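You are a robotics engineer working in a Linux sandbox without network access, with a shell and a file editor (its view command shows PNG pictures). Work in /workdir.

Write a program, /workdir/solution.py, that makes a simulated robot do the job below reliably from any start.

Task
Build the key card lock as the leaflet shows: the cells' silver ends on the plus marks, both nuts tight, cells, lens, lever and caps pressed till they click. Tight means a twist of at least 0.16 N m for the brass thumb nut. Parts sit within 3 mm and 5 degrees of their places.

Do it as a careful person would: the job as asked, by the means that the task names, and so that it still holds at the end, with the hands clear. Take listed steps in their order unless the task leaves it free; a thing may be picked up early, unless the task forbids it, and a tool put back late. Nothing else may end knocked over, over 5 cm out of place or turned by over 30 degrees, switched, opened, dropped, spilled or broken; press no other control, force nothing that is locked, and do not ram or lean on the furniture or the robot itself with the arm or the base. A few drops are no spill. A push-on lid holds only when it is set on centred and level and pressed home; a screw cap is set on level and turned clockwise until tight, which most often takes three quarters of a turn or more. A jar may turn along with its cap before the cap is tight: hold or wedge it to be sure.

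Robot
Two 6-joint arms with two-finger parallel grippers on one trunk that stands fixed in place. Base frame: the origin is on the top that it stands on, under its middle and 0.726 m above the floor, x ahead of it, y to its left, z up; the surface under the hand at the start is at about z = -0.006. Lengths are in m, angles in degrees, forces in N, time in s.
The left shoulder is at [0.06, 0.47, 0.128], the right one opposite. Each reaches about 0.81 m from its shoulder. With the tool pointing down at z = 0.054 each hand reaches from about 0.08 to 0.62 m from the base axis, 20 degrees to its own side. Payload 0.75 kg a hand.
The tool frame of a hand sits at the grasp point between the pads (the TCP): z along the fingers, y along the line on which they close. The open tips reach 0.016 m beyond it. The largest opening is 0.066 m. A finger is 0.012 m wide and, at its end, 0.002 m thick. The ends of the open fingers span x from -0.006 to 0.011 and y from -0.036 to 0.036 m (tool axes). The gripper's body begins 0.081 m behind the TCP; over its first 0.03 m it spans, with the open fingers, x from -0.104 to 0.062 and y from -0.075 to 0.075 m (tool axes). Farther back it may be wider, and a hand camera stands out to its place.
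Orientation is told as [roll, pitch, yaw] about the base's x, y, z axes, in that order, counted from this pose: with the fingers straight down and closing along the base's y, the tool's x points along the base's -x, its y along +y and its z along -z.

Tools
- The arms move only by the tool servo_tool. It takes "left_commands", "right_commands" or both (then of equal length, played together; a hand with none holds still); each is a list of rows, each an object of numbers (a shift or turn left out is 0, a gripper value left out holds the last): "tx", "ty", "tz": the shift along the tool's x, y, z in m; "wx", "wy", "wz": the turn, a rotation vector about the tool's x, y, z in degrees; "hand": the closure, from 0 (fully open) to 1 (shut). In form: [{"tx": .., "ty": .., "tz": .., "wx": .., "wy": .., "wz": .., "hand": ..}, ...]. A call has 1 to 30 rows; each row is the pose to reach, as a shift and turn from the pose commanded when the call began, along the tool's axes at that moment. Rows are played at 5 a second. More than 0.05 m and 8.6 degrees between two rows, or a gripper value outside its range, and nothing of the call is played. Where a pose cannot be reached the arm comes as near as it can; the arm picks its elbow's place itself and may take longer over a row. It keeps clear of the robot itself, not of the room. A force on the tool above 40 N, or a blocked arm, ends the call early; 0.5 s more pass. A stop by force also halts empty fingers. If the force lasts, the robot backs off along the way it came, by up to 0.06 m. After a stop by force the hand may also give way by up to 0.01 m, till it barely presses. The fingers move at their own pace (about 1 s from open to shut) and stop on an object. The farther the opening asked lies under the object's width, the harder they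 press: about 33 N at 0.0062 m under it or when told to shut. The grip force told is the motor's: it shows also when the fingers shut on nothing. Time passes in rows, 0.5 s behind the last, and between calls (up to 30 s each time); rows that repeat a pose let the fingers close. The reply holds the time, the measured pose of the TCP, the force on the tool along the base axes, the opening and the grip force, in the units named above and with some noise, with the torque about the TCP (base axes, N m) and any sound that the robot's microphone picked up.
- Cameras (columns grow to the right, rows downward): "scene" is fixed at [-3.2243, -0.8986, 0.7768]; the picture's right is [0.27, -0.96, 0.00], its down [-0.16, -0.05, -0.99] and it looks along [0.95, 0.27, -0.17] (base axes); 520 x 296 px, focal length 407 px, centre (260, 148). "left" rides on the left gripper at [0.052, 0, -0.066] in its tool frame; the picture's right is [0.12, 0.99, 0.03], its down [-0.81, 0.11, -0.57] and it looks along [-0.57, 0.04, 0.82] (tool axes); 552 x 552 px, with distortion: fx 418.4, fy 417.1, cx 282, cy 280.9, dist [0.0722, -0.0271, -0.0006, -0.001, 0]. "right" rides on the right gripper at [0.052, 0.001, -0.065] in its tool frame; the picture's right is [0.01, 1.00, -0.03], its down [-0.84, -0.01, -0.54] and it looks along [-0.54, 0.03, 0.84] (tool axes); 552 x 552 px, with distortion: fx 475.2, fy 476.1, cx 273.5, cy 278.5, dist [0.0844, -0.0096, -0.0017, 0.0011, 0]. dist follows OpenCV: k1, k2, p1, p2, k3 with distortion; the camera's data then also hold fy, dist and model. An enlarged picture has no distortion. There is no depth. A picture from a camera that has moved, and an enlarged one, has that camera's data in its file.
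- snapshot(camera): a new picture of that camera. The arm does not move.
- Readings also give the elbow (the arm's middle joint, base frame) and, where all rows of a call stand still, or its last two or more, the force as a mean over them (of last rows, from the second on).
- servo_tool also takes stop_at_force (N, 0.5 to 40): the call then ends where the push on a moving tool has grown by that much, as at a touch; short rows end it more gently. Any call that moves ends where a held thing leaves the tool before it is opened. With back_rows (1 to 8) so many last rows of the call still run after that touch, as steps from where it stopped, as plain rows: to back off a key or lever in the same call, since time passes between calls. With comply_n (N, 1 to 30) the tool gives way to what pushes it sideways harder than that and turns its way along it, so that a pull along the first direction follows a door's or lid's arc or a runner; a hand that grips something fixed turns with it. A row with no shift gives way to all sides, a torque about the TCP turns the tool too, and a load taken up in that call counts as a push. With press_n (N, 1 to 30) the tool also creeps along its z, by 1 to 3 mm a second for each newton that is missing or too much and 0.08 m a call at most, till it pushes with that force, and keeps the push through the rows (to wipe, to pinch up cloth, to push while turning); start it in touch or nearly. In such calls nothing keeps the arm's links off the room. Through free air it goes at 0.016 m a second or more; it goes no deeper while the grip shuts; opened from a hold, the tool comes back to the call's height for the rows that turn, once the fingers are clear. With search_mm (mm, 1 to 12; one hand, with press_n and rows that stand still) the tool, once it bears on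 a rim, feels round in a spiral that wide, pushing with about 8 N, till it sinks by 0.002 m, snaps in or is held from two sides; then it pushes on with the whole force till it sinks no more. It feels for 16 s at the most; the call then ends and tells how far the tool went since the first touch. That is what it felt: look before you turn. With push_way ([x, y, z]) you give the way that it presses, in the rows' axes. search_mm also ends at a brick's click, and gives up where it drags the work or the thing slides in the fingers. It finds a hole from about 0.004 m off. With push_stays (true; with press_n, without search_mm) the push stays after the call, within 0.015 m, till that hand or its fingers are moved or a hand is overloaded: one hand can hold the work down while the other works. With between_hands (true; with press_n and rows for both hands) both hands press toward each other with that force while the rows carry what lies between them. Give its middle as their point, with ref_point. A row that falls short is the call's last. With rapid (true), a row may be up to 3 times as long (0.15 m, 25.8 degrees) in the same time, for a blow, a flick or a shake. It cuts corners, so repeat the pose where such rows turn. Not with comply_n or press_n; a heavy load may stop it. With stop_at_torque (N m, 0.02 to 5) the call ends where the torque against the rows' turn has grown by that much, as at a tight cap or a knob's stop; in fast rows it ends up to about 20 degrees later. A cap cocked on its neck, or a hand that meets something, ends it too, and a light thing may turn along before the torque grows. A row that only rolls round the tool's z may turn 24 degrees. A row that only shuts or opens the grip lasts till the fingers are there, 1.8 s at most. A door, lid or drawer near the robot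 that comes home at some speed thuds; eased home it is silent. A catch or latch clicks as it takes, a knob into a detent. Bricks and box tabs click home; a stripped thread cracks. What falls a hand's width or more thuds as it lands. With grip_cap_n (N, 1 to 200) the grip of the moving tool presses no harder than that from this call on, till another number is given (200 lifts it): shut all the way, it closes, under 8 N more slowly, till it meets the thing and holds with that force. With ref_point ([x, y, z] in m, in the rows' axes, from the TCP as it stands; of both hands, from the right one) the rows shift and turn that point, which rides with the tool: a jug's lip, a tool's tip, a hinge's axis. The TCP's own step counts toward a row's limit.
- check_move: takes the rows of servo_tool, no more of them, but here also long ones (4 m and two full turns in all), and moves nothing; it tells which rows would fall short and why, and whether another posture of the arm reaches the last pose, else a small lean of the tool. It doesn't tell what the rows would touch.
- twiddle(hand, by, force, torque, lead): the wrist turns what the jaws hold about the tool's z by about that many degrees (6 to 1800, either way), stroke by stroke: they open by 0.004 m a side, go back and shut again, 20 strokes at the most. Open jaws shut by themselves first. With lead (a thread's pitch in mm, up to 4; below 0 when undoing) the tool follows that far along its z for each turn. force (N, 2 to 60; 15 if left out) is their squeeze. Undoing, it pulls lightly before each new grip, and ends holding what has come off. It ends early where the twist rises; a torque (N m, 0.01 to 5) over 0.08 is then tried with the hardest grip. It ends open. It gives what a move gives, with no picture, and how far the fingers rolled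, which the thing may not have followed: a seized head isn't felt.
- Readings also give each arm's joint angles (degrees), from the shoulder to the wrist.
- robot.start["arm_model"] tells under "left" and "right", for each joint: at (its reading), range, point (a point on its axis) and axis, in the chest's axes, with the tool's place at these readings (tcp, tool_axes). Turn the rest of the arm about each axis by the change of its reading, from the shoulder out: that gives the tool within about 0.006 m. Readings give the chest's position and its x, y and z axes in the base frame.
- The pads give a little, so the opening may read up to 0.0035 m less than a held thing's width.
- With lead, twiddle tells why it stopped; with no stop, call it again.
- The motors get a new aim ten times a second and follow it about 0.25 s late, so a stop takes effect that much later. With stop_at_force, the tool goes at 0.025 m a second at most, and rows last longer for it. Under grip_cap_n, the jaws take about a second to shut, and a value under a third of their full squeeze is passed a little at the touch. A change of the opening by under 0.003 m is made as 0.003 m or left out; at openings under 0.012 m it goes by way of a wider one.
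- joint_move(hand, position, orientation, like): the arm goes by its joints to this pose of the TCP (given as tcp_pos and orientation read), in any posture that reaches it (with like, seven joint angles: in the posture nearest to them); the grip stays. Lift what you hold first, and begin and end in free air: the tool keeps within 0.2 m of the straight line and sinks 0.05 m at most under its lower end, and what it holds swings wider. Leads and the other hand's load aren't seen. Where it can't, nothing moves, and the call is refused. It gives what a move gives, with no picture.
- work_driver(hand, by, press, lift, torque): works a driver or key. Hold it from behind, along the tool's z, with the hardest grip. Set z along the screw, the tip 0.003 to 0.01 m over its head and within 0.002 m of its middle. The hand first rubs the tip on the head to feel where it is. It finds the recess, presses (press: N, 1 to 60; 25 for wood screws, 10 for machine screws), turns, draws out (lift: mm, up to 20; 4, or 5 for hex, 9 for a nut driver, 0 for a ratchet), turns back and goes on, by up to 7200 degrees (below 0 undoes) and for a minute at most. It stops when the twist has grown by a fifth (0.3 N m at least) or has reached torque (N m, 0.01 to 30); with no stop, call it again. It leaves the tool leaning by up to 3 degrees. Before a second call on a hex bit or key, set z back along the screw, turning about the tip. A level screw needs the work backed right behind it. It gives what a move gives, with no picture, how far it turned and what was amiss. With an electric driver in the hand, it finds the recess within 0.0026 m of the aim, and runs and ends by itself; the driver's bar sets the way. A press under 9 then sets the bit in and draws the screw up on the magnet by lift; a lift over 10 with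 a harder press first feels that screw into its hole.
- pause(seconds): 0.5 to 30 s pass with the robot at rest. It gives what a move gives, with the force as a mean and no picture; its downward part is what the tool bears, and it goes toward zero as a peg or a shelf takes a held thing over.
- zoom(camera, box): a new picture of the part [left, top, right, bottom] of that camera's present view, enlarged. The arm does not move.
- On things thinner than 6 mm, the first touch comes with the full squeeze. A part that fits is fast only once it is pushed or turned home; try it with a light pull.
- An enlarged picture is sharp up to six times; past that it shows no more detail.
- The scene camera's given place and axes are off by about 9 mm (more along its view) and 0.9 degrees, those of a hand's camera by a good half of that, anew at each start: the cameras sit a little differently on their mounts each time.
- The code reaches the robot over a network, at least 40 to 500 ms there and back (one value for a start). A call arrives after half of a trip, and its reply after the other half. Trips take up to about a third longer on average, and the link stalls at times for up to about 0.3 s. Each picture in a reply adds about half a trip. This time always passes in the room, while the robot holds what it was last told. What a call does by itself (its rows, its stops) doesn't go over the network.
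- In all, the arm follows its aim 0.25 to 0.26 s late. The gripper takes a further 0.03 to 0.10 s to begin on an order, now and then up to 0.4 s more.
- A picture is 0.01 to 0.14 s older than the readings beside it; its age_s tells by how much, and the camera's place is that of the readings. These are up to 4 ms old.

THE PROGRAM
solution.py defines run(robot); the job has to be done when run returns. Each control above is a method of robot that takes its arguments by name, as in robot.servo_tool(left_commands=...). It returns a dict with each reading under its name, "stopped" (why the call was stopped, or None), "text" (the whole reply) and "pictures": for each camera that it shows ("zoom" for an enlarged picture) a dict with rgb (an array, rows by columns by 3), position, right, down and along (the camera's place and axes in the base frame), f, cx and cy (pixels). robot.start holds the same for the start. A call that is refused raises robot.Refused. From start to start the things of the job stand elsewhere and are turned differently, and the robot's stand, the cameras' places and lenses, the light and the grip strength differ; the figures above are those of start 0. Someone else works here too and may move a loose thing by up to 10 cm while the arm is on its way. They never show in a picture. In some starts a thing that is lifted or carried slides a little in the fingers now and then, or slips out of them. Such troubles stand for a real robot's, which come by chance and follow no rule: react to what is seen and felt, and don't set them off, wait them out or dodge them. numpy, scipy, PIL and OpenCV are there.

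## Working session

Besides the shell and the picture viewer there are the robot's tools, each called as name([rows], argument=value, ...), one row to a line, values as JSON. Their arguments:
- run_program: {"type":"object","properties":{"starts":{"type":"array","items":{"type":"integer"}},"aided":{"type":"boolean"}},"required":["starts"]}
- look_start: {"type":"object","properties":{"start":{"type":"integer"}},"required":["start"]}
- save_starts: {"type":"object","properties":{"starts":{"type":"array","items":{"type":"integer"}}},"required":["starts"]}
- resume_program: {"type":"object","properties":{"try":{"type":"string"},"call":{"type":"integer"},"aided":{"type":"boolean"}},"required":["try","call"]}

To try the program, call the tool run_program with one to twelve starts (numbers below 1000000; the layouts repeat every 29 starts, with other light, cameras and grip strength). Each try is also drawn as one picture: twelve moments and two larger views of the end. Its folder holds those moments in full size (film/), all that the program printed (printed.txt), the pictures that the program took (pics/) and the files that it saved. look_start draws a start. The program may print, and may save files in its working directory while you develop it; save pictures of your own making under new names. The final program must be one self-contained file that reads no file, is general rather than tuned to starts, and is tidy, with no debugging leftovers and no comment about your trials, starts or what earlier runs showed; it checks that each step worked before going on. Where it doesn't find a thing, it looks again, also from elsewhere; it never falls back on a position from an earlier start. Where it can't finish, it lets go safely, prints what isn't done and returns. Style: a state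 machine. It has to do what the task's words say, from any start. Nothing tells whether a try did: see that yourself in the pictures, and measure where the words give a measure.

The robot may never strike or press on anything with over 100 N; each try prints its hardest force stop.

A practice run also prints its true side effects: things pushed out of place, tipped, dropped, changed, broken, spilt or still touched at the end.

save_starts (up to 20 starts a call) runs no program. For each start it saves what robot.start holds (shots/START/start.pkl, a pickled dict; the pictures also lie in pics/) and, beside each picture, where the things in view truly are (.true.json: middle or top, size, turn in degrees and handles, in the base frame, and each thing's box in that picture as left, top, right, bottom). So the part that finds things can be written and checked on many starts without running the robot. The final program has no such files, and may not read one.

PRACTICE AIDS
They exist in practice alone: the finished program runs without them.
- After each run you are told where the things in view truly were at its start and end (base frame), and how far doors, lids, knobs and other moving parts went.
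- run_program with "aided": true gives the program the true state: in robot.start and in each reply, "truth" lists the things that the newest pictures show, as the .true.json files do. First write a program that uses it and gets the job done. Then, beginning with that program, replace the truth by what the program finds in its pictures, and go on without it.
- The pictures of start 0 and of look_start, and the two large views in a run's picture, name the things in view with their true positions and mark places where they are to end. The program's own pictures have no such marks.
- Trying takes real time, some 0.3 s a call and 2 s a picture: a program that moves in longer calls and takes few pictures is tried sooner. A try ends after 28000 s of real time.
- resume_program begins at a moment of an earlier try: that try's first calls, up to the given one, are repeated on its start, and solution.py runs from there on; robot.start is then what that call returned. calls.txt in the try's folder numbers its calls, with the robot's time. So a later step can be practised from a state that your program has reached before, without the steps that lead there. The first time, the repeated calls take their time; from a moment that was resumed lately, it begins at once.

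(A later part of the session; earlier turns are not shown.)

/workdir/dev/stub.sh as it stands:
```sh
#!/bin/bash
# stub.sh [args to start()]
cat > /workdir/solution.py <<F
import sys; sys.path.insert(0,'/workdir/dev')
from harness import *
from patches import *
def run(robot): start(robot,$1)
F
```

```bash
cd /workdir; cat dev/harness.py dev/lib.py dev/digest.py dev/audit.py dev/ed.py dev/lg.sh; cat src/67_stray.py
```

```text
import sys,os,time,pickle,re,traceback
import lib
from lib import *
class Rec:
    def __init__(s,robot): s.r=robot; s.start=robot.start; s.Refused=robot.Refused; s.n=0; s.clock=0; s.f=open('rec.pkl','wb'); s.truth=None
    def __getstate__(s): return {}
    def __setstate__(s,d): pass
    def __getattr__(s,name):
        if name.startswith('_'): raise AttributeError(name)
        def call(**k):
            s.n+=1
            try: r=getattr(s.r,name)(**k)
            except s.Refused as e: pickle.dump((s.n,name,k,str(e)),s.f); raise
            s.clock=r.get('clock',s.clock); d={a:b for a,b in r.items() if a!='pictures'}
            if name=='snapshot':
                d['pictures']={c:{**p,'rgb':cv2.imencode('.png',np.asarray(p['rgb'],np.uint8),[cv2.IMWRITE_PNG_COMPRESSION,1])[1]} for c,p in r['pictures'].items()}; s.truth=r.get('truth')
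                lib.note('  #',s.n)
            for m in re.findall(r'[^.\n]*(?:[Ss]ound|hear|click|thud|crack)[^\n]*',r.get('text','')): lib.note('  SOUND',m[:200])
            pickle.dump((s.n,name,k,d),s.f); s.f.flush(); return r
        return call
def start(robot,stop=None,resume=None,patch=None):
    cv2.setNumThreads(1); rec=Rec(robot); out=open('log.txt','w'); os.makedirs('st',exist_ok=True); t0=time.time(); tf=open('tracks.pkl','wb')
    def fmt(a):
        if isinstance(a,Move): return f'{a.arm.name} cost {a.cost:.0f} ({a.source.cost:.0f},{a.target.cost:.0f}) gaps {a.source.gap:.0f},{a.target.gap:.0f} from {a.source.T[:2,3].round()} to {"seat" if a.seat else a.target.T[:2,3].round()} lean {180-tilt_of(a.source.T@a.grip.T)/DEG:.0f}' if a.arm else 'none'
        return f'{a:.2f}' if isinstance(a,(float,np.floating)) else re.sub(r'\s+',' ',str(a)).replace('[ ','[') if isinstance(a,np.ndarray) else str(a)
    def note(*a):
        if isinstance(a[0],State):
            pickle.dump((a[0],a[1]),open(f'st/{rec.n}.pkl','wb')) if not a[1].views else None
            print(a[0].name,a[1].seat.kind.name if a[1].seat else '',f'@{rec.n} t={rec.clock:.0f}',file=out,flush=True)
            if stop and stop(a[0],a[1]): raise StopIteration
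        else: print(*map(fmt,a),file=out,flush=True)
    lib.note=note; track=View.track
    def tr(v,shape,T,frame,sigma,screens=(),reach=0):
        sc,R=track(v,shape,T,frame,sigma,screens,reach); M=inv(v.camera)@R
        if sys._getframe(1).f_code.co_name not in('judge','revisit'): pickle.dump((rec.n,sys._getframe(1).f_code.co_name,sc,v.project(apply(M,v.edges(shape,M,v.local(screens))[1])).astype(np.float16)),tf); tf.flush()
        return sc,R
    View.track=tr
    if resume:
        state,job=pickle.load(open(resume,'rb')); job.robot=rec
        for a in job.arms: a.robot=rec
    else: state,job=State.FIND_LOCK,Job(rec)
    if patch: state=patch(job,state) or state
    try: job.run(state)
    except StopIteration: pass
    except Exception: traceback.print_exc(file=out); print(traceback.format_exc()[-300:])
    print(f'sim {rec.clock:.0f} real {time.time()-t0:.0f} cpu {time.process_time():.0f}'); out.flush()
import glob,sys,pickle,time,json,os
def note(*a): pass
for _f in sorted(glob.glob('/workdir/src/*.py')):
    exec(compile(open(_f).read(),_f,'exec'))
Shape.slot=0
np.set_printoptions(precision=2,suppress=True,linewidth=200)
def campose(p):
    u,_,v=np.linalg.svd(np.array([p['right'],p['down'],p['along']]).T); return pose(u@v,np.array(p['position'])*1e3)
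def draw(v,items,zoom=1,label='',crop=None):
    im=cv2.resize(v.rgb[...,::-1],None,fx=zoom,fy=zoom,interpolation=cv2.INTER_CUBIC)
    for it,col in zip(items,itertools.cycle([(0,255,0),(255,0,255),(0,255,255),(255,255,0)])):
        _,P=v.edges(*it)
        for u,w in (v.project(apply(it[1],P))+.5)*zoom: im[int(w),int(u)]=col
    if crop is not None:
        u,w,r=crop; im=cv2.getRectSubPix(im,(int(2*r*zoom),)*2,(float(round(u*zoom))+.5,float(round(w*zoom))+.5))
    im=np.ascontiguousarray(im[::-1,::-1]); cv2.putText(im,label,(3,14),0,.5,(0,255,255),1)
    return im
def sheet(ims,cols,out='/workdir/view/a.png',size=None):
    if size: ims=[cv2.resize(i,(size,size),interpolation=cv2.INTER_AREA) for i in ims]
    ims=list(ims)
    while len(ims)%cols: ims.append(ims[0]*0)
    cv2.imwrite(out,np.vstack([np.hstack(ims[i:i+cols]) for i in range(0,len(ims),cols)]))
def bundle(build,par,obs,fixed=(),radii=(8,6,4,3,3),psig=1.5,verbose=True):
    """obs: list of dict(v=View,T=pose,sigma=,prior=). Refines par in place."""
    names=[n for n in par if n not in fixed]; p0=dict(par)
    for radius in radii:
        S=build(par); Ss=[]
        for n in names:
            for e in (1e-4,-1e-4):
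                s=build({**par,n:par[n]+e})
                if len(s.points)==len(S.points): break
            Ss.append((s,e))
        D=[]
        for o in obs:
            v=o['v'] if 'v' in o else View(o['pic']); T=o['T']
            if 'mask' in o: v.blocked=o['mask']
            idx,P=v.edges(S,T)
            if len(idx)<12: continue
            px,nn=v.normals(T,P,S.tangents[idx]); wh,st=v.peaks(px,nn,radius); J=v.jacobian(T,P,nn); eye=inv(T)[:3,3]
            K=np.array([np.sum((s.outline(eye)[idx]-P)/e*J[:,:3],1) for s,e in Ss]).T
            D.append([o,wh,st,J,K,np.zeros(6)])
        dp=np.zeros(len(names))
        for width in np.geomspace(radius/2,max(radius/6,.7),6):
            H=np.eye(len(names))/psig**2; g=-np.array([par[n]-p0[n] for n in names])/psig**2; keep=[]
            for d in D:
                o,wh,st,J,K,m=d
                vote=st*np.exp(-.5*((wh-(J@m+K@dp)[:,None])/width)**2); tot=vote.sum(1); tg=(vote*wh).sum(1)/(tot+1e-9); w=tot/(tot+.3)/(1+width)**2
                o['score']=vote.max(1).mean()
                W=np.diag(o['sigma']**-2.); A=np.linalg.inv((J.T*w)@J+W); B=(J.T*w)@K; a=J.T@(w*tg)-W@twist_of(inv(o.get('prior',o['T']))@o['T'])
                H+=(K.T*w)@K-B.T@A@B; g+=K.T@(w*tg)-B.T@A@a; keep.append((A,B,a))
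            dp=np.linalg.solve(H,g)
            for d,(A,B,a) in zip(D,keep): d[5]=A@(a-B@dp)
        for d in D: d[0]['T']=d[0]['T']@step(d[5])
        for n,x in zip(names,dp): par[n]+=x
    sd=dict(zip(names,np.sqrt(np.diag(np.linalg.inv(H)))))
    if verbose: print('score %.3f'%np.mean([o.get('score',0) for o in obs]),', '.join(f"{n}={par[n]:.2f}"+('?' if sd.get(n,0)>.15 else '') for n in par))
class _R: pass
def loadrun(d):
    log,vals,start=pickle.load(open(f'{d}/log.pkl','rb')); r=_R(); r.start=start
    A={h:Arm(r,h) for h in('left','right')}; cal=Calibration(list(A.values()),pose(rot(Z*vals[37]),vals[34:37])); cal.values=vals; cal.use(vals)
    def view(e,margin=5):
        v=View({**e['pic'],'rgb':cv2.imdecode(e['pic']['rgb'],1)}); v.q,v.gap=e['q'],e['gap']; v.limbs=A[e['h']].upper_arm(v.q); A[e['h']].register(v,margin); return v
    return log,A,cal,view
def overlay(v,sc,zoom=1,label='',crop=None):
    items=[]
    for S,T in sc.solids():
        if not len(S.points):
            s=Shape(4)
            for f,lo,hi in S.boxes: s.join(Shape(4).box(lo[0],hi[0],lo[1],hi[1],lo[2],hi[2]),inv(f))
            for f,r,b,z0,z1 in S.tubes: s.tube(r,z0,z1,at=inv(f))
            S=s
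        items.append((S,inv(v.camera)@T))
    return draw(v,items,zoom,label,crop)
def scene13(d,scan=True):
    log,A,cal,view=loadrun(d); sc=Scene(cal.lock,cal.scale,[0]*4)
    V=[view(e) for e in log if e['tag']=='survey']; Lf=[view(e) for e in log if e['tag']=='leaflet']; Ov=[view(e) for e in log if e['tag']=='over']
    ok=sc.find_leaflet(Lf+Ov+V),any(sc.find_cover(v,cal.lock@shift(y=140),130) for v in Ov+Lf)
    sc.find_cartons(V)
    for v in V*scan: sc.scan(v)
    return sc,V,A,log
def stream(p):
    with open(p,'rb') as f:
        while True:
            try: yield pickle.load(f)
            except Exception: return
def rundir(a): r,s=a.split('_'); return f'/workdir/runs/{int(r):03d}_start{s}'
def jobat(a,n=10**6):
    import harness
    d=rundir(a); m=max(k for k in (int(os.path.basename(f)[:-4]) for f in glob.glob(d+'/st/*.pkl')) if k<=n)
    return pickle.load(open(f'{d}/st/{m}.pkl','rb'))[1]
def views(a,job,want=lambda n:True):
    for n,name,k,x in stream(rundir(a)+'/rec.pkl'):
        if isinstance(x,str): continue
        if name!='snapshot': last=x; continue
        if not want(n): continue
        for b in job.arms: b.take(last)
        arm=job.arms[k['camera']=='right']; p=x['pictures'][arm.name]; v=View({**p,'rgb':cv2.imdecode(p['rgb'],1)}); v.q,v.gap=arm.q,arm.gap; o=job.arms[arm.side>0]; v.limbs=np.r_[arm.upper_arm(arm.q),o.upper_arm(o.q),o.balls(o.q,o.gap)]; arm.register(v); v.truth=x.get('truth')
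        yield n,arm,v
def motions(a):
    job=jobat(a); aim={}
    for n,name,k,x in stream(rundir(a)+'/rec.pkl'):
        if isinstance(x,str) or name not in('servo_tool','joint_move'): continue
        h=k.get('hand') or list(k)[0][:-9]; arm=job.arms[h=='right']; q0=arm.q; arm.take(x); a0=aim.get(h)
        if name=='joint_move': aim[h]=pose(Rotation.from_euler('xyz',k['orientation'],degrees=True).as_matrix()@DOWN,np.array(k['position'])*1e3); continue
        TT=[a0]+[a0@step(np.array([r[c] for c in('tx','ty','tz','wx','wy','wz')])*spread(1e3,1e3,1,1)) for r in k[h+'_commands']]; aim[h]=TT[-1]
        yield n,arm,q0,np.array([arm.solve(T) for T in TT]),x
import sys,glob,re,collections
for r in sys.argv[1:]:
    for f in sorted(glob.glob(f'/workdir/runs/{int(r):03d}_*/log.txt')):
        ev=[]; st=None; cnt=collections.Counter(); prev=None
        for l in open(f):
            m=re.match(r'([A-Z_]+) (.*) @(\d+)',l)
            if m:
                prev,st=st,m
                if m[1] in('SEARCH','HUNT','SET_DOWN','PRESS','REGRIP') or prev and (prev[1],m[1]) in(('PUSH','LINE_UP'),('CHECK','CHECK'),('CHECK','TIGHTEN')):
                    key=f'{m[1].lower()} {m[2]}'
                    if not cnt[key]: ev.append((key,m[3]))
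                    cnt[key]+=1
            elif l.startswith('SETBACK'): ev.append(('!'+st[1].lower()+': '+re.sub(r'the |stopped \(.*?\): |; the comm.*','',l[8:].strip())[:60],st[3]))
            elif 'SOUND' in l and re.search('thud|crack',l): ev.append(('!'+l.strip()[:50],st[3]))
            elif 'Traceback' in l: ev.append(('!CRASH',st[3]))
            elif l.startswith('   route') and float(l.split()[2])<-3: ev.append((f'route{float(l.split()[2]):.0f}',st[3]))
            elif l.startswith('  sits'):
                x=[float(a) for a in re.findall(r'-?\d+\.\d*',l)]; a,b=(sum(v*v for v in x[i:i+3])**.5 for i in(1,4))
                if x[0]<.4 or a>2.3 or b>3.5: ev.append((f'sits {st[2]} {x[0]} {a:.1f}mm {b:.1f}deg',st[3]))
        print(f.split('/')[3][9:],st[1],st[2],'|','; '.join(f"{k}{' x%d'%cnt[k] if cnt[k]>1 else ''} @{n}" for k,n in ev))
"""True final error of every part (mm, deg) in the lock's frame, from aided runs."""
from lib import *
import harness
NAMES={'circuit board':'board','reader coil':'coil','lock motor':'motor','lever hub':'hub','spring ring':'spring ring','key cylinder':'key cylinder','lock cover':'cover','orange lock cell':'cell','brass thumb nut':'nut','reader lens':'lens','keyhole cap':'keyhole cap','door lever':'lever','square spindle':'spindle','lever cap':'lever cap'}
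for r in sys.argv[1:]:
  for d in sorted(glob.glob(f'/workdir/runs/{int(r):03d}_*')):
    a=f"{r}_{d.split('start')[1]}"; sc=jobat(a).scene; last={}
    for n,name,k,x in stream(d+'/rec.pkl'):
        if name!='snapshot' or isinstance(x,str): continue
        for it in x.get('truth',[]):
            for i,s in enumerate(sc.seats):
                if NAMES.get(it['name'])==s.kind.name and s.done and norm(1e3*np.array(it['centre'])-apply(sc.lock@s.T,np.mean(s.kind.shape.bounds,0)))<15: last[i]=(n,it)
    if len(last)<4: continue
    P=np.array([apply(sc.seats[i].T,np.mean(sc.seats[i].kind.shape.bounds,0)) for i in last]); Q=np.array([it['centre'] for _,it in last.values()])*1e3
    w=np.array([sc.seats[i].kind.name!='lever' for i in last]); p,q=P[w]-P[w].mean(0),Q[w]-Q[w].mean(0)
    yaw=np.arctan2((p[:,0]*q[:,1]-p[:,1]*q[:,0]).sum(),(p[:,:2]*q[:,:2]).sum()); E=(Q-Q[w].mean(0))@rot(Z*yaw)-(P-P[w].mean(0)); out=[]
    for (i,(n,it)),e in zip(last.items(),E):
        s=sc.seats[i]; per=s.kind.period or (TURN if s.kind.name=='cell' else 0); dy=wrap(it['yaw']*DEG-yaw-yaw_of(s.T),per)/DEG if per else 0
        tilt=it['tilt'] if s.kind.name!='cell' else 0
        if norm(e)>1.6 or abs(dy)>2 or tilt>1: out.append(f"{s.kind.name} {e.round(1)} yaw {dy:.0f} tilt {tilt}")
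    print(a,len(last),'|','; '.join(out))
def edit(name,*pairs):
    import glob
    p=glob.glob(f'/workdir/src/*{name}*.py')[0]; s=open(p).read()
    for pair in pairs:
        if len(pair)==3:
            a,b,new=pair; assert s.count(a)==1,(s.count(a),a); i=s.index(a); j=s.index(b,i) if b else len(s); s=s[:i]+new+s[j:]
        else:
            old,new=pair; assert s.count(old)==1,(s.count(old),old); s=s.replace(old,new)
    open(p,'w').write(s)
#!/bin/bash
# lg.sh RUN_START from to
d=/workdir/runs/$(printf %03d ${1%_*})_start${1#*_}
awk -v a=$2 -v b=$3 '/^[A-Z_]+ .*@/{split($0,p,"@");n=p[2]+0} n>=a&&n<=b' $d/log.txt | grep -v "${4:-trim}" | cut -c1-150 | tr '\n' '|' | sed 's/|\([A-Z]\)/\n\1/g; s/  */ /g'; echo
class Hunt:
    """The search, in pictures from several sides, for a part that may lie anyhow and on anything near a point."""

    def __init__(self, scene, views, seat, point):
        self.scene, self.views, self.seat, self.point = scene, views, seat, point
        self.kind, self.shape = seat.kind, seat.kind.shape
        self.size = norm(self.shape.points - self.shape.middle, axis=1).max()
        self.screens = [found[:2] for found in scene.near(point[None], 200)]

    def height(self, points):
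        """How far the points are from the table and from everything on it."""
        return np.minimum(self.scene.room(points, 30), points[:, 2] - self.scene.table)

    def borne(self, points, reach):
        """Which points have something within reach below them on which a part could stay."""
        borne = points[:, 2] - reach < self.scene.table
        for shape, T, local, close in self.scene.near(points, reach):
            if shape is not self.scene.fixtures[-1][0]:
                borne[close] |= shape.hides(local[close], local[close] - reach * T[2, :3], grow=1.0)
        return borne

    def unexplained(self, view):
        """A map of the corners in a picture that no known edges account for."""
        free = 1 - view.blocked[1::3, 1::3]
        for shape, T in view.local(self.screens):
            for pixel in view.project(apply(T, view.edges(shape, T)[1])):
                cv2.circle(free, (pixel // 3).astype(int).tolist(), 1, 0, -1)
        return view.corners(free, 2.5 * view.focal[0] / norm(self.point - view.camera[:3, 3]))

    def places(self):
        """The likeliest places for the part's middle."""
        scene = self.scene
        points = lattice((*self.point[:2], scene.table + 50), (120, 120, 44), 4)
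        points = points[self.borne(points, 15) & (scene.inland(points) > 0)]
        points = points[self.height(points) > 3]
        seen = np.array([view.sees(points, self.screens) for view in self.views])
        found = np.sqrt([np.abs(view.sample(self.unexplained(view), points)) for view in self.views])
        worth = (found * seen).sum(0) / np.maximum(seen.sum(0), 2.5)
        worth *= 1 + 0.4 * np.exp(-np.square(norm((points - self.point)[:, :2], axis=1) / 50))
        for _ in range(6):
            if worth.max(initial=0) > 0.45:
                point = points[np.argmax(worth)]
                note("   place", point, worth.max())
                worth[norm(points - point, axis=1) < 25] = 0
                yield point

    def guesses(self, place):
        """Rough poses near a place, each with how well it matches all pictures together."""
        shape, cell = self.shape, 4 if self.size < 40 else 12
        points = lattice(place, np.full(3, min(8 + 0.6 * self.size, 60)), 0.4 * cell)
        points = np.vstack([place, points[(self.height(points) > 2) & self.borne(points, self.size + 12)]])
        if self.kind.name == "cover":
            angles = lattice((yaw_of(self.scene.lock) / DEG / 4, 0, 0), (7, 1, 12), 1) * (4, 7, 15)
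            turns = Rotation.from_euler("ZYX", angles, degrees=True).as_matrix()
        else:
            turns = attitudes(max(300, int(2400 * self.kind.period / TURN)))
        poses = np.array([pose(R, place - R @ shape.middle) for R in turns])
        seen = np.array([view.sees(points + 3 * Z, self.screens) for view in self.views])
        shares, slides, maps = seen / np.maximum(seen.sum(0), 2.5), [], []
        for view in self.views:
            slide = np.round((view.pixels(points) - view.pixels(place)) / cell).astype(int).clip(-30, 30)
            span = np.abs(slide).max()
            slides.append((slide + span) @ (1, 2 * span + 1))
            maps.append(view.matches(shape, inv(view.camera) @ poses, span, cell, most=80))
        for T, *matches in zip(poses, *maps):
            total = sum(share * match.take(slide) for share, match, slide in zip(shares, matches, slides))
            yield total.max(), shift(*points[np.argmax(total)] - place) @ T

    def homes(self):
        """The poses of a part that has dropped into its seat, or back into its holder."""
        scene, seat = self.scene, self.seat
        poses = [shift(z=z) @ scene.lock @ seat.T for z in np.arange(0, seat.depth + 2, 5)]
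        if self.kind.name == "spindle":
            poses += [pose(rot(Z * yaw), holder.place + 4 * Z)
                      for holder in scene.named("holder") for yaw in self.kind.yaws(15 * DEG)]
        return [T for T in poses if norm((T[:3, 3] - self.point)[:2]) < 60]

    def refine(self, T, rounds):
        """Fits a pose to all pictures together; returns its merit, the pose, and how many edges it accounts for."""
        scene, shape = self.scene, self.shape
        for slack in rounds:
            covariance = leeway(T, T @ shift(*shape.middle), slack * spread(1, 1, 3, 3))
            stiffness, reach = np.linalg.inv(covariance), slack * (2.5 + self.size / 15)
            fits = [view.fit(shape, inv(view.camera) @ T, covariance, reach,
                             view.local(scene.screens(view, apply(T, shape.middle), self.size))) for view in self.views]
            pulls = [(fit.information + stiffness) @ twist_of(inv(T) @ view.camera @ fit.T)
                     for view, fit in zip(self.views, fits)]
            T = T @ step(np.linalg.solve(stiffness + sum(fit.information for fit in fits), sum(pulls)))
        counts, scores = np.transpose([(fit.count, fit.score) for fit in fits])
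        points = apply(T, shape.points)
        play = max(1, self.size / 50)
        unborne = (0.02 * excess(abs(np.percentile(self.height(points), 1)), 2 * play, play)
                   + 0.2 * ~self.borne(points, 6 * play).any())
        tinge = 0.6 * max(np.median([scene.off_colour(view, self.kind, T) for view in self.views]) - 0.07, 0)
        merit = counts @ scores / (counts.sum() + 0.15 * len(shape.points)) - unborne - tinge
        return merit, T, counts @ (scores - 0.15 - unborne - tinge)

    def align(self, T):
        """Shifts each camera by the little that its place may be off, so that all pictures agree on this pose."""
        middle = apply(T, self.shape.middle)
        for view in self.views:
            screens = self.scene.screens(view, middle, self.size)
            score, own = view.track(self.shape, T, shift(*middle), spread(1, 1, 1, 1), screens, 14)
            if score > 0.4:
                view.camera = shift(*middle - apply(own, self.shape.middle)) @ view.camera

    def slotted(self, T):
        """How much the pictures speak for, or against, the part's slot being where this pose has it."""
        face = apply(T, [self.shape.slot * Z])
        return sum(max(unit(view.camera[:3, 3] - face[0]) @ T[:3, 2] - 0.25, 0) * view.sees(face, self.screens)[0]
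                   * (-1 if view.slot_angle(T, self.shape.slot) is None else 4) for view in self.views)

    def best(self, places):
        """The merit and pose of what looks most like the part near these places."""
        middle, starts = self.shape.middle, self.homes()
        for place in places:
            starts += [T for _, T in sorted(self.guesses(place), key=first)[-16:]]
        if not starts:
            return 0.0, None
        found = sorted((self.refine(T, (3, 1)) for T in starts), key=first)[-6:]
        self.align(found[-1][1])
        merit, T, _ = best = max((self.refine(T, (2, 1, 0.3)) for _, T, _ in found), key=first)
        if merit < 0.2:
            return merit, T
        turns = [turn(flip * X, middle) @ turn(yaw * Z) for flip in (0, np.pi) for yaw in self.kind.yaws(18 * DEG)]
        turns += [turn(np.pi * X, middle + z * Z) for z in (-3, 3)] + [turn(np.pi / 2 * a, middle) for a in (X, Y, -X, -Y)]
        found = [best] + [self.refine(T @ other, (3, 1, 1, 0.3)) for other in turns]
        _, T, _ = max((other for other in found if other[0] > 0.7 * merit), key=operator.itemgetter(2))
        if self.shape.slot:
            T = max(T, self.kind.overturned(T), key=self.slotted)
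        note("   hunted", merit, tilt_of(T) / DEG, T[:3, 3])
        return max(map(first, found)), T
```

```bash
cd /workdir/dev; ./stub.sh "stop=lambda s,j:j.effort.setbacks>8 or j.effort.searches>1"; cat ../solution.py; df -h /workdir | tail -1; du -sh ../runs
```

```text
import sys; sys.path.insert(0,'/workdir/dev')
from harness import *
from patches import *
def run(robot): start(robot,stop=lambda s,j:j.effort.setbacks>8 or j.effort.searches>1)
/dev/vda        252G   19G   63G  24% /
17G	../runs
```

run_program(starts=[141,142,143,144,145,146,147,148], aided=true)

```text
start 141: the program ran to its end; ended at 1940 s after 898 calls; force stops 0; side effects: none; picture: runs/046_start141/film.png
truly, at the start (base frame, m): circuit board middle [0.522, -0.385, 0.005], turned 7.0 degrees; reader coil middle [0.046, -0.345, 0.003], turned 72.0 degrees; lock motor middle [0.133, 0.335, 0.007], turned -100.0 degrees; lever hub middle [0.395, -0.453, 0.006], turned 26.0 degrees; spring ring middle [0.376, -0.377, 0.003], turned 130.0 degrees; square spindle middle [0.346, -0.277, 0.028], turned 113.0 degrees; key cylinder middle [0.153, -0.303, 0.009], turned 132.0 degrees; lock cover middle [0.325, -0.014, 0.015], turned -90.0 degrees; orange lock cell middle [0.393, 0.135, 0.004], turned -149.0 degrees; orange lock cell middle [0.372, 0.201, 0.004], turned -143.0 degrees; orange lock cell middle [0.401, 0.07, 0.004], turned -145.0 degrees; orange lock cell middle [0.18, -0.37, 0.004], turned 106.0 degrees; brass thumb nut middle [0.256, 0.353, 0.005], turned 76.0 degrees; brass thumb nut middle [0.313, -0.366, 0.005], turned 1.0 degrees; reader lens middle [0.092, 0.013, 0.004], turned -97.0 degrees; keyhole cap middle [0.105, 0.097, 0.004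], turned 159.0 degrees
truly, at the end (base frame, m): lock cover middle [0.223, -0.087, 0.044], turned -90.0 degrees; brass thumb nut middle [0.223, -0.243, 0.062], turned -6.0 degrees; brass thumb nut middle [0.223, 0.069, 0.062], turned -94.0 degrees; reader lens middle [0.223, -0.086, 0.062], turned -157.0 degrees; keyhole cap middle [0.222, -0.205, 0.062], turned 141.0 degrees; door lever middle [0.174, -0.167, 0.074], turned -89.0 degrees; lever cap middle [0.222, -0.167, 0.094], turned 152.0 degrees; carton of spare cells middle [0.406, 0.475, 0.027], turned -91.0 degrees; wooden spindle holder middle [0.346, -0.277, 0.008], turned -76.0 degrees; carton of blank cards middle [0.452, -0.551, 0.026], turned -92.0 degrees
survey: the left arm stopped: stopped (left hand): the arm was blocked (upper arm on something outside); the commanded pose is now the measured one
line_up: the keyhole cap has turned in the fingers
The lock is built.
sim 1940 real 1957 cpu 242

start 142: the program ran to its end; ended at 1424 s after 792 calls; force stops 0; side effects: none; picture: runs/046_start142/film.png
truly, at the start (base frame, m): circuit board middle [0.56, 0.275, 0.007], turned 169.0 degrees; reader coil middle [0.184, -0.447, 0.005], turned 101.0 degrees; lock motor middle [0.363, -0.448, 0.009], turned -96.0 degrees; lever hub middle [0.219, 0.489, 0.009], turned 155.0 degrees; spring ring middle [0.411, 0.37, 0.005], turned 164.0 degrees; lock cover middle [0.429, 0.012, 0.017], turned -84.0 degrees; orange lock cell middle [0.281, 0.28, 0.007], turned 167.0 degrees; orange lock cell middle [0.071, -0.186, 0.007], turned -166.0 degrees; orange lock cell middle [0.526, 0.202, 0.007], turned -164.0 degrees; orange lock cell middle [0.289, 0.204, 0.007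], turned 100.0 degrees; brass thumb nut middle [0.44, -0.438, 0.007], turned -15.0 degrees; reader lens middle [0.438, -0.236, 0.006], turned -12.0 degrees; keyhole cap middle [0.443, -0.314, 0.006], turned 130.0 degrees; door lever middle [0.179, -0.067, 0.011], turned -176.0 degrees; lever cap middle [0.352, 0.249, 0.006], turned 130.0 degrees; card lock leaflet middle [0.597, -0.126, 0.123], turned -91.0 degrees
truly, at the end (base frame, m): lock cover middle [0.305, -0.04, 0.045], turned -90.0 degrees; brass thumb nut middle [0.307, 0.114, 0.064], turned 11.0 degrees; brass thumb nut middle [0.305, -0.196, 0.064], turned 74.0 degrees; reader lens middle [0.305, -0.038, 0.064], turned 95.0 degrees; keyhole cap middle [0.305, -0.157, 0.063], turned -139.0 degrees; door lever middle [0.257, -0.118, 0.076], turned -91.0 degrees; lever cap middle [0.305, -0.118, 0.096], turned -169.0 degrees; wooden spindle holder middle [0.357, -0.27, 0.011], turned -100.0 degrees; carton of spare cells middle [0.553, 0.443, 0.032], turned -133.0 degrees; carton of blank cards middle [0.509, -0.578, 0.028], turned -106.0 degrees
pick: the cell has moved
The lock is built.
sim 1424 real 1584 cpu 200

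start 143: the program ran to its end; ended at 1509 s after 787 calls; force stops 0; side effects: none; picture: runs/046_start143/film.png
truly, at the start (base frame, m): circuit board middle [0.317, 0.41, 0.005], turned 18.0 degrees; lock motor middle [0.444, 0.435, 0.007], turned 150.0 degrees; lock cover middle [0.402, 0.084, 0.015], turned -93.0 degrees; orange lock cell middle [0.549, 0.503, 0.005], turned 38.0 degrees; orange lock cell middle [0.446, 0.337, 0.005], turned -72.0 degrees; orange lock cell middle [0.35, 0.497, 0.005], turned 173.0 degrees; carton of blank cards middle [0.524, -0.442, 0.029], turned -83.0 degrees
truly, at the end (base frame, m): lock cover middle [0.286, 0.103, 0.043], turned -97.0 degrees; reader lens middle [0.286, 0.105, 0.062], turned 51.0 degrees; door lever middle [0.229, 0.031, 0.074], turned -97.0 degrees; carton of blank cards middle [0.524, -0.442, 0.029], turned -83.0 degrees
inspect: the hub needs another grip
tighten: the left arm stopped: stopped in row 9 (left hand): the held thing left the tool; the commanded pose is now the measured one
The lock is built.
sim 1509 real 1720 cpu 207

start 144: the program ran to its end; ended at 1616 s after 815 calls; force stops 0; side effects: none; picture: runs/046_start144/film.png
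truly, at the start (base frame, m): circuit board middle [0.558, 0.296, -0.001], turned -161.0 degrees; reader coil middle [0.324, 0.257, -0.003], turned 145.0 degrees; lock cover middle [0.396, 0.091, 0.008], turned -102.0 degrees; orange lock cell middle [0.319, 0.424, -0.002], turned -136.0 degrees; orange lock cell middle [0.384, 0.353, -0.002], turned -102.0 degrees; door lever middle [0.307, -0.165, 0.003], turned -97.0 degrees; card lock leaflet middle [0.547, -0.012, 0.123], turned -104.0 degrees; carton of spare cells middle [0.575, 0.506, 0.022], turned -101.0 degrees
truly, at the end (base frame, m): lock cover middle [0.245, 0.059, 0.036], turned -104.0 degrees; reader lens middle [0.246, 0.06, 0.054], turned 80.0 degrees; keyhole cap middle [0.218, -0.052, 0.053], turned 163.0 degrees; door lever middle [0.181, -0.004, 0.066], turned -104.0 degrees; carton of blank cards middle [0.414, -0.478, 0.022], turned -145.0 degrees; carton of spare cells middle [0.575, 0.506, 0.022], turned -101.0 degrees
line_up: the spring ring has turned in the fingers
The lock is built.
sim 1616 real 1816 cpu 221

start 145: the program ran to its end; ended at 1701 s after 841 calls; force stops 0; side effects: none; picture: runs/046_start145/film.png
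truly, at the start (base frame, m): reader coil middle [0.375, -0.259, -0.001], turned 21.0 degrees; lock motor middle [0.414, 0.246, 0.002], turned 148.0 degrees; spring ring middle [0.463, 0.242, -0.001], turned -95.0 degrees; lock cover middle [0.403, 0.037, 0.01], turned -109.0 degrees; orange lock cell middle [0.289, 0.31, 0.0], turned 93.0 degrees; door lever middle [0.388, -0.19, 0.004], turned 177.0 degrees; card lock leaflet middle [0.6, 0.074, 0.122], turned -100.0 degrees; carton of spare cells middle [0.539, 0.577, 0.022], turned -117.0 degrees
truly, at the end (base frame, m): lock cover middle [0.285, 0.057, 0.038], turned -97.0 degrees; brass thumb nut middle [0.267, -0.095, 0.056], turned -90.0 degrees; reader lens middle [0.285, 0.058, 0.056], turned 107.0 degrees; keyhole cap middle [0.271, -0.057, 0.055], turned 126.0 degrees; door lever middle [0.229, -0.015, 0.068], turned -95.0 degrees; lever cap middle [0.276, -0.02, 0.087], turned 91.0 degrees; carton of blank cards middle [0.496, -0.49, 0.023], turned -115.0 degrees; wooden spindle holder middle [0.191, -0.151, 0.004], turned -103.0 degrees; carton of spare cells middle [0.539, 0.577, 0.022], turned -117.0 degrees
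pick: the key cylinder slipped out
recover: the left arm stopped: stopped in row 1 (left hand): the held thing left the tool; the commanded pose is now the measured one
The lock is built.
sim 1701 real 1879 cpu 257

start 146: the program ran to its end; ended at 1512 s after 758 calls; force stops 0; side effects: none; picture: runs/046_start146/film.png
truly, at the start (base frame, m): circuit board middle [0.476, 0.264, -0.002], turned 67.0 degrees; reader coil middle [0.143, 0.019, -0.004], turned 30.0 degrees; lock motor middle [0.078, -0.336, 0.0], turned 178.0 degrees; lever hub middle [0.442, -0.417, 0.0], turned 15.0 degrees; spring ring middle [0.201, 0.472, -0.004], turned 53.0 degrees; square spindle middle [0.143, -0.242, 0.022], turned 70.0 degrees; key cylinder middle [0.202, -0.32, 0.003], turned -32.0 degrees; lock cover middle [0.391, -0.048, 0.008], turned 85.0 degrees; orange lock cell middle [0.61, 0.377, -0.002], turned 108.0 degrees; orange lock cell middle [0.405, 0.208, -0.002], turned 60.0 degrees; orange lock cell middle [0.222, -0.389, -0.002], turned -23.0 degrees; orange lock cell middle [0.521, 0.416, -0.002], turned 134.0 degrees; brass thumb nut middle [0.015, -0.315, -0.002], turned -31.0 degrees; brass thumb nut middle [0.045, -0.214, -0.002], turned 124.0 degrees; reader lens middle [0.248, 0.4, -0.003], turned -40.0 degrees; keyhole cap middle [0.324, 0.329, -0.003], turned 111.0 degrees
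truly, at the end (base frame, m): lock cover middle [0.274, 0.041, 0.039], turned -100.0 degrees; brass thumb nut middle [0.245, -0.123, 0.059], turned 88.0 degrees; brass thumb nut middle [0.303, 0.202, 0.059], turned -31.0 degrees; reader lens middle [0.274, 0.042, 0.058], turned -44.0 degrees; keyhole cap middle [0.252, -0.082, 0.058], turned 160.0 degrees; door lever middle [0.208, -0.033, 0.072], turned -100.0 degrees; lever cap middle [0.259, -0.042, 0.093], turned -30.0 degrees; carton of blank cards middle [0.434, -0.537, 0.022], turned -86.0 degrees; wooden spindle holder middle [0.143, -0.244, 0.002], turned -94.0 degrees; carton of spare cells middle [0.603, 0.541, 0.022], turned -82.0 degrees
The lock is built.
sim 1512 real 1671 cpu 205

start 147: the program ran to its end; ended at 1655 s after 807 calls; force stops 0; side effects: none; picture: runs/046_start147/film.png
truly, at the start (base frame, m): circuit board middle [0.223, 0.463, 0.004], turned 162.0 degrees; reader coil middle [0.366, 0.359, 0.002], turned 41.0 degrees; lock motor middle [0.377, -0.386, 0.006], turned -52.0 degrees; lever hub middle [0.478, -0.254, 0.006], turned -48.0 degrees; spring ring middle [0.21, -0.169, 0.002], turned 16.0 degrees; key cylinder middle [0.215, 0.365, 0.008], turned 85.0 degrees; lock cover middle [0.424, 0.13, 0.014], turned 101.0 degrees; orange lock cell middle [0.067, 0.244, 0.004], turned 10.0 degrees; orange lock cell middle [0.264, -0.246, 0.004], turned -102.0 degrees; orange lock cell middle [0.285, 0.401, 0.004], turned -41.0 degrees; orange lock cell middle [0.311, -0.312, 0.004], turned -80.0 degrees; brass thumb nut middle [0.11, 0.084, 0.004], turned 39.0 degrees; brass thumb nut middle [0.24, 0.612, 0.004], turned 26.0 degrees; reader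 lens middle [0.146, -0.06, 0.003], turned 73.0 degrees; keyhole cap middle [0.365, 0.507, 0.003], turned -167.0 degrees; door lever middle [0.455, -0.149, 0.009], turned 89.0 degrees
truly, at the end (base frame, m): lock cover middle [0.27, 0.089, 0.044], turned -81.0 degrees; brass thumb nut middle [0.296, -0.072, 0.064], turned 64.0 degrees; brass thumb nut middle [0.246, 0.248, 0.064], turned 13.0 degrees; reader lens middle [0.27, 0.09, 0.063], turned 172.0 degrees; keyhole cap middle [0.289, -0.032, 0.063], turned 175.0 degrees; door lever middle [0.233, -0.001, 0.076], turned -80.0 degrees; lever cap middle [0.283, 0.007, 0.097], turned -82.0 degrees; carton of spare cells middle [0.474, 0.62, 0.028], turned -89.0 degrees; wooden spindle holder middle [0.376, -0.13, 0.008], turned -91.0 degrees; carton of blank cards middle [0.593, -0.333, 0.027], turned -38.0 degrees; card lock leaflet middle [0.576, 0.169, 0.137], turned -79.0 degrees
inspect: the cell needs another grip
The lock is built.
sim 1655 real 1792 cpu 198

start 148: the program ran to its end; ended at 1705 s after 913 calls; force stops 0; side effects: none; picture: runs/046_start148/film.png
truly, at the start (base frame, m): circuit board middle [0.203, 0.238, 0.005], turned -150.0 degrees; reader coil middle [-0.04, 0.193, 0.003], turned -173.0 degrees; lock motor middle [-0.045, 0.28, 0.007], turned -118.0 degrees; lever hub middle [0.069, 0.151, 0.006], turned 90.0 degrees; spring ring middle [0.232, -0.516, 0.003], turned -4.0 degrees; square spindle middle [0.297, -0.288, 0.029], turned 10.0 degrees; key cylinder middle [0.287, -0.413, 0.009], turned 18.0 degrees; lock cover middle [0.317, -0.072, 0.015], turned -79.0 degrees; orange lock cell middle [0.158, 0.349, 0.004], turned -176.0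 degrees; orange lock cell middle [0.605, -0.38, 0.004], turned 35.0 degrees; orange lock cell middle [0.288, 0.173, 0.004], turned -148.0 degrees; orange lock cell middle [0.297, 0.283, 0.004], turned 178.0 degrees; brass thumb nut middle [0.445, -0.385, 0.004], turned 179.0 degrees; brass thumb nut middle [0.197, -0.377, 0.004], turned 99.0 degrees; reader lens middle [0.118, -0.057, 0.004], turned 43.0 degrees; keyhole cap middle [0.38, -0.353, 0.003], turned -75.0 degrees
truly, at the end (base frame, m): lock cover middle [0.21, -0.034, 0.045], turned -80.0 degrees; brass thumb nut middle [0.181, 0.129, 0.065], turned -60.0 degrees; brass thumb nut middle [0.24, -0.194, 0.065], turned -46.0 degrees; reader lens middle [0.21, -0.032, 0.065], turned 142.0 degrees; keyhole cap middle [0.232, -0.156, 0.064], turned -139.0 degrees; door lever middle [0.175, -0.125, 0.078], turned -80.0 degrees; lever cap middle [0.225, -0.116, 0.099], turned 89.0 degrees; carton of spare cells middle [0.348, 0.507, 0.027], turned -125.0 degrees; wooden spindle holder middle [0.296, -0.287, 0.008], turned -94.0 degrees; carton of blank cards middle [0.577, -0.509, 0.028], turned -102.0 degrees
inspect: the cell needs another grip
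inspect: the hub needs another grip
line_up: a pose is beyond the right arm's reach
line_up: a pose is beyond the right arm's reach
line_up: a pose is beyond the right arm's reach
pick: the fingers do not get down beside the lever
pick: the fingers do not get down beside the lever
The lock is built.
sim 1705 real 1883 cpu 261
```

```bash
cd /workdir/dev; python digest.py 46; python audit.py 46
```

```text
141 FINISH lever cap | !survey: left arm stopped: arm was blocked (upper arm on something ou @47; search cell @225; search motor @287; set_down motor @300; search coil @396; set_down nut @618; set_down lever @723; !line_up: keyhole cap has turned in fingers @780; set_down keyhole cap @787; sits lens 0.66 3.0mm 0.2deg @853; check lens @858
142 FINISH lever cap | !pick: cell has moved @96; search cell x5 @193; set_down lever x2 @635
143 FINISH lever cap | set_down cell @186; !inspect: hub needs another grip @224; line_up cover @446; !tighten: left arm stopped: stopped in row 9 (left hand): held thing l @487; tighten nut @540; search lever @637; set_down lever @648
144 FINISH lever cap | search cell @172; line_up spring ring @303; !line_up: spring ring has turned in fingers @303; line_up cover @444; search nut @545; set_down lever x2 @638; press lever @693
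145 FINISH lever cap | search coil @316; !pick: key cylinder slipped out @350; !recover: left arm stopped: stopped in row 1 (left hand): held thing l @357; hunt key cylinder x2 @361; set_down key cylinder @391; set_down nut @530; set_down lever x2 @692; search lens @779; sits lens 0.65 2.6mm 0.3deg @808
146 FINISH lever cap | search motor @239; search lever @609; set_down lever @620
147 FINISH lever cap | !inspect: cell needs another grip @148; set_down lever x2 @642
148 FINISH lever cap | !inspect: cell needs another grip @155; search cell @191; !inspect: hub needs another grip @221; search motor @254; search spring ring @314; search coil @347; sits key cylinder 0.26 5.5mm 1.0deg @410; check key cylinder @415; sits key cylinder 0.3 0.2mm 0.3deg @415; hunt key cylinder @419; !line_up: a pose is beyond right arm's reach @545; !line_up: a pose is beyond right arm's reach @550; !line_up: a pose is beyond right arm's reach @555; set_down nut @558; !pick: fingers do not get down beside lever @727; !pick: fingers do not get down beside lever @737; set_down lever x2 @757
46_141 16 | spindle [ 0.8  0.1 -1.7] yaw 0 tilt 0
46_142 18 | spindle [ 1.  -0.5 -2.3] yaw 0 tilt 1; lens [-1.2 -1.1  0.7] yaw 0 tilt 0
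46_143 18 | coil [ 1.8 -0.2 -0.1] yaw 0 tilt 0; spindle [ 0.6 -0.2 -2.4] yaw 1 tilt 0
46_144 18 | 
46_145 18 | spring ring [ 1.4  1.  -0.3] yaw 0 tilt 0; spindle [ 0.5 -0.1 -1.6] yaw 0 tilt 0; lever [ 0.3 -0.4  0.4] yaw 2 tilt 0
46_146 16 | spindle [-0.4 -0.2 -1.9] yaw 0 tilt 1
46_147 17 | cell [0.2 0.3 1.8] yaw 1 tilt 0; spindle [ 0.7 -0.6 -1.8] yaw 0 tilt 0
46_148 16 | spindle [-0.4 -0.4 -2. ] yaw -0 tilt 0
```

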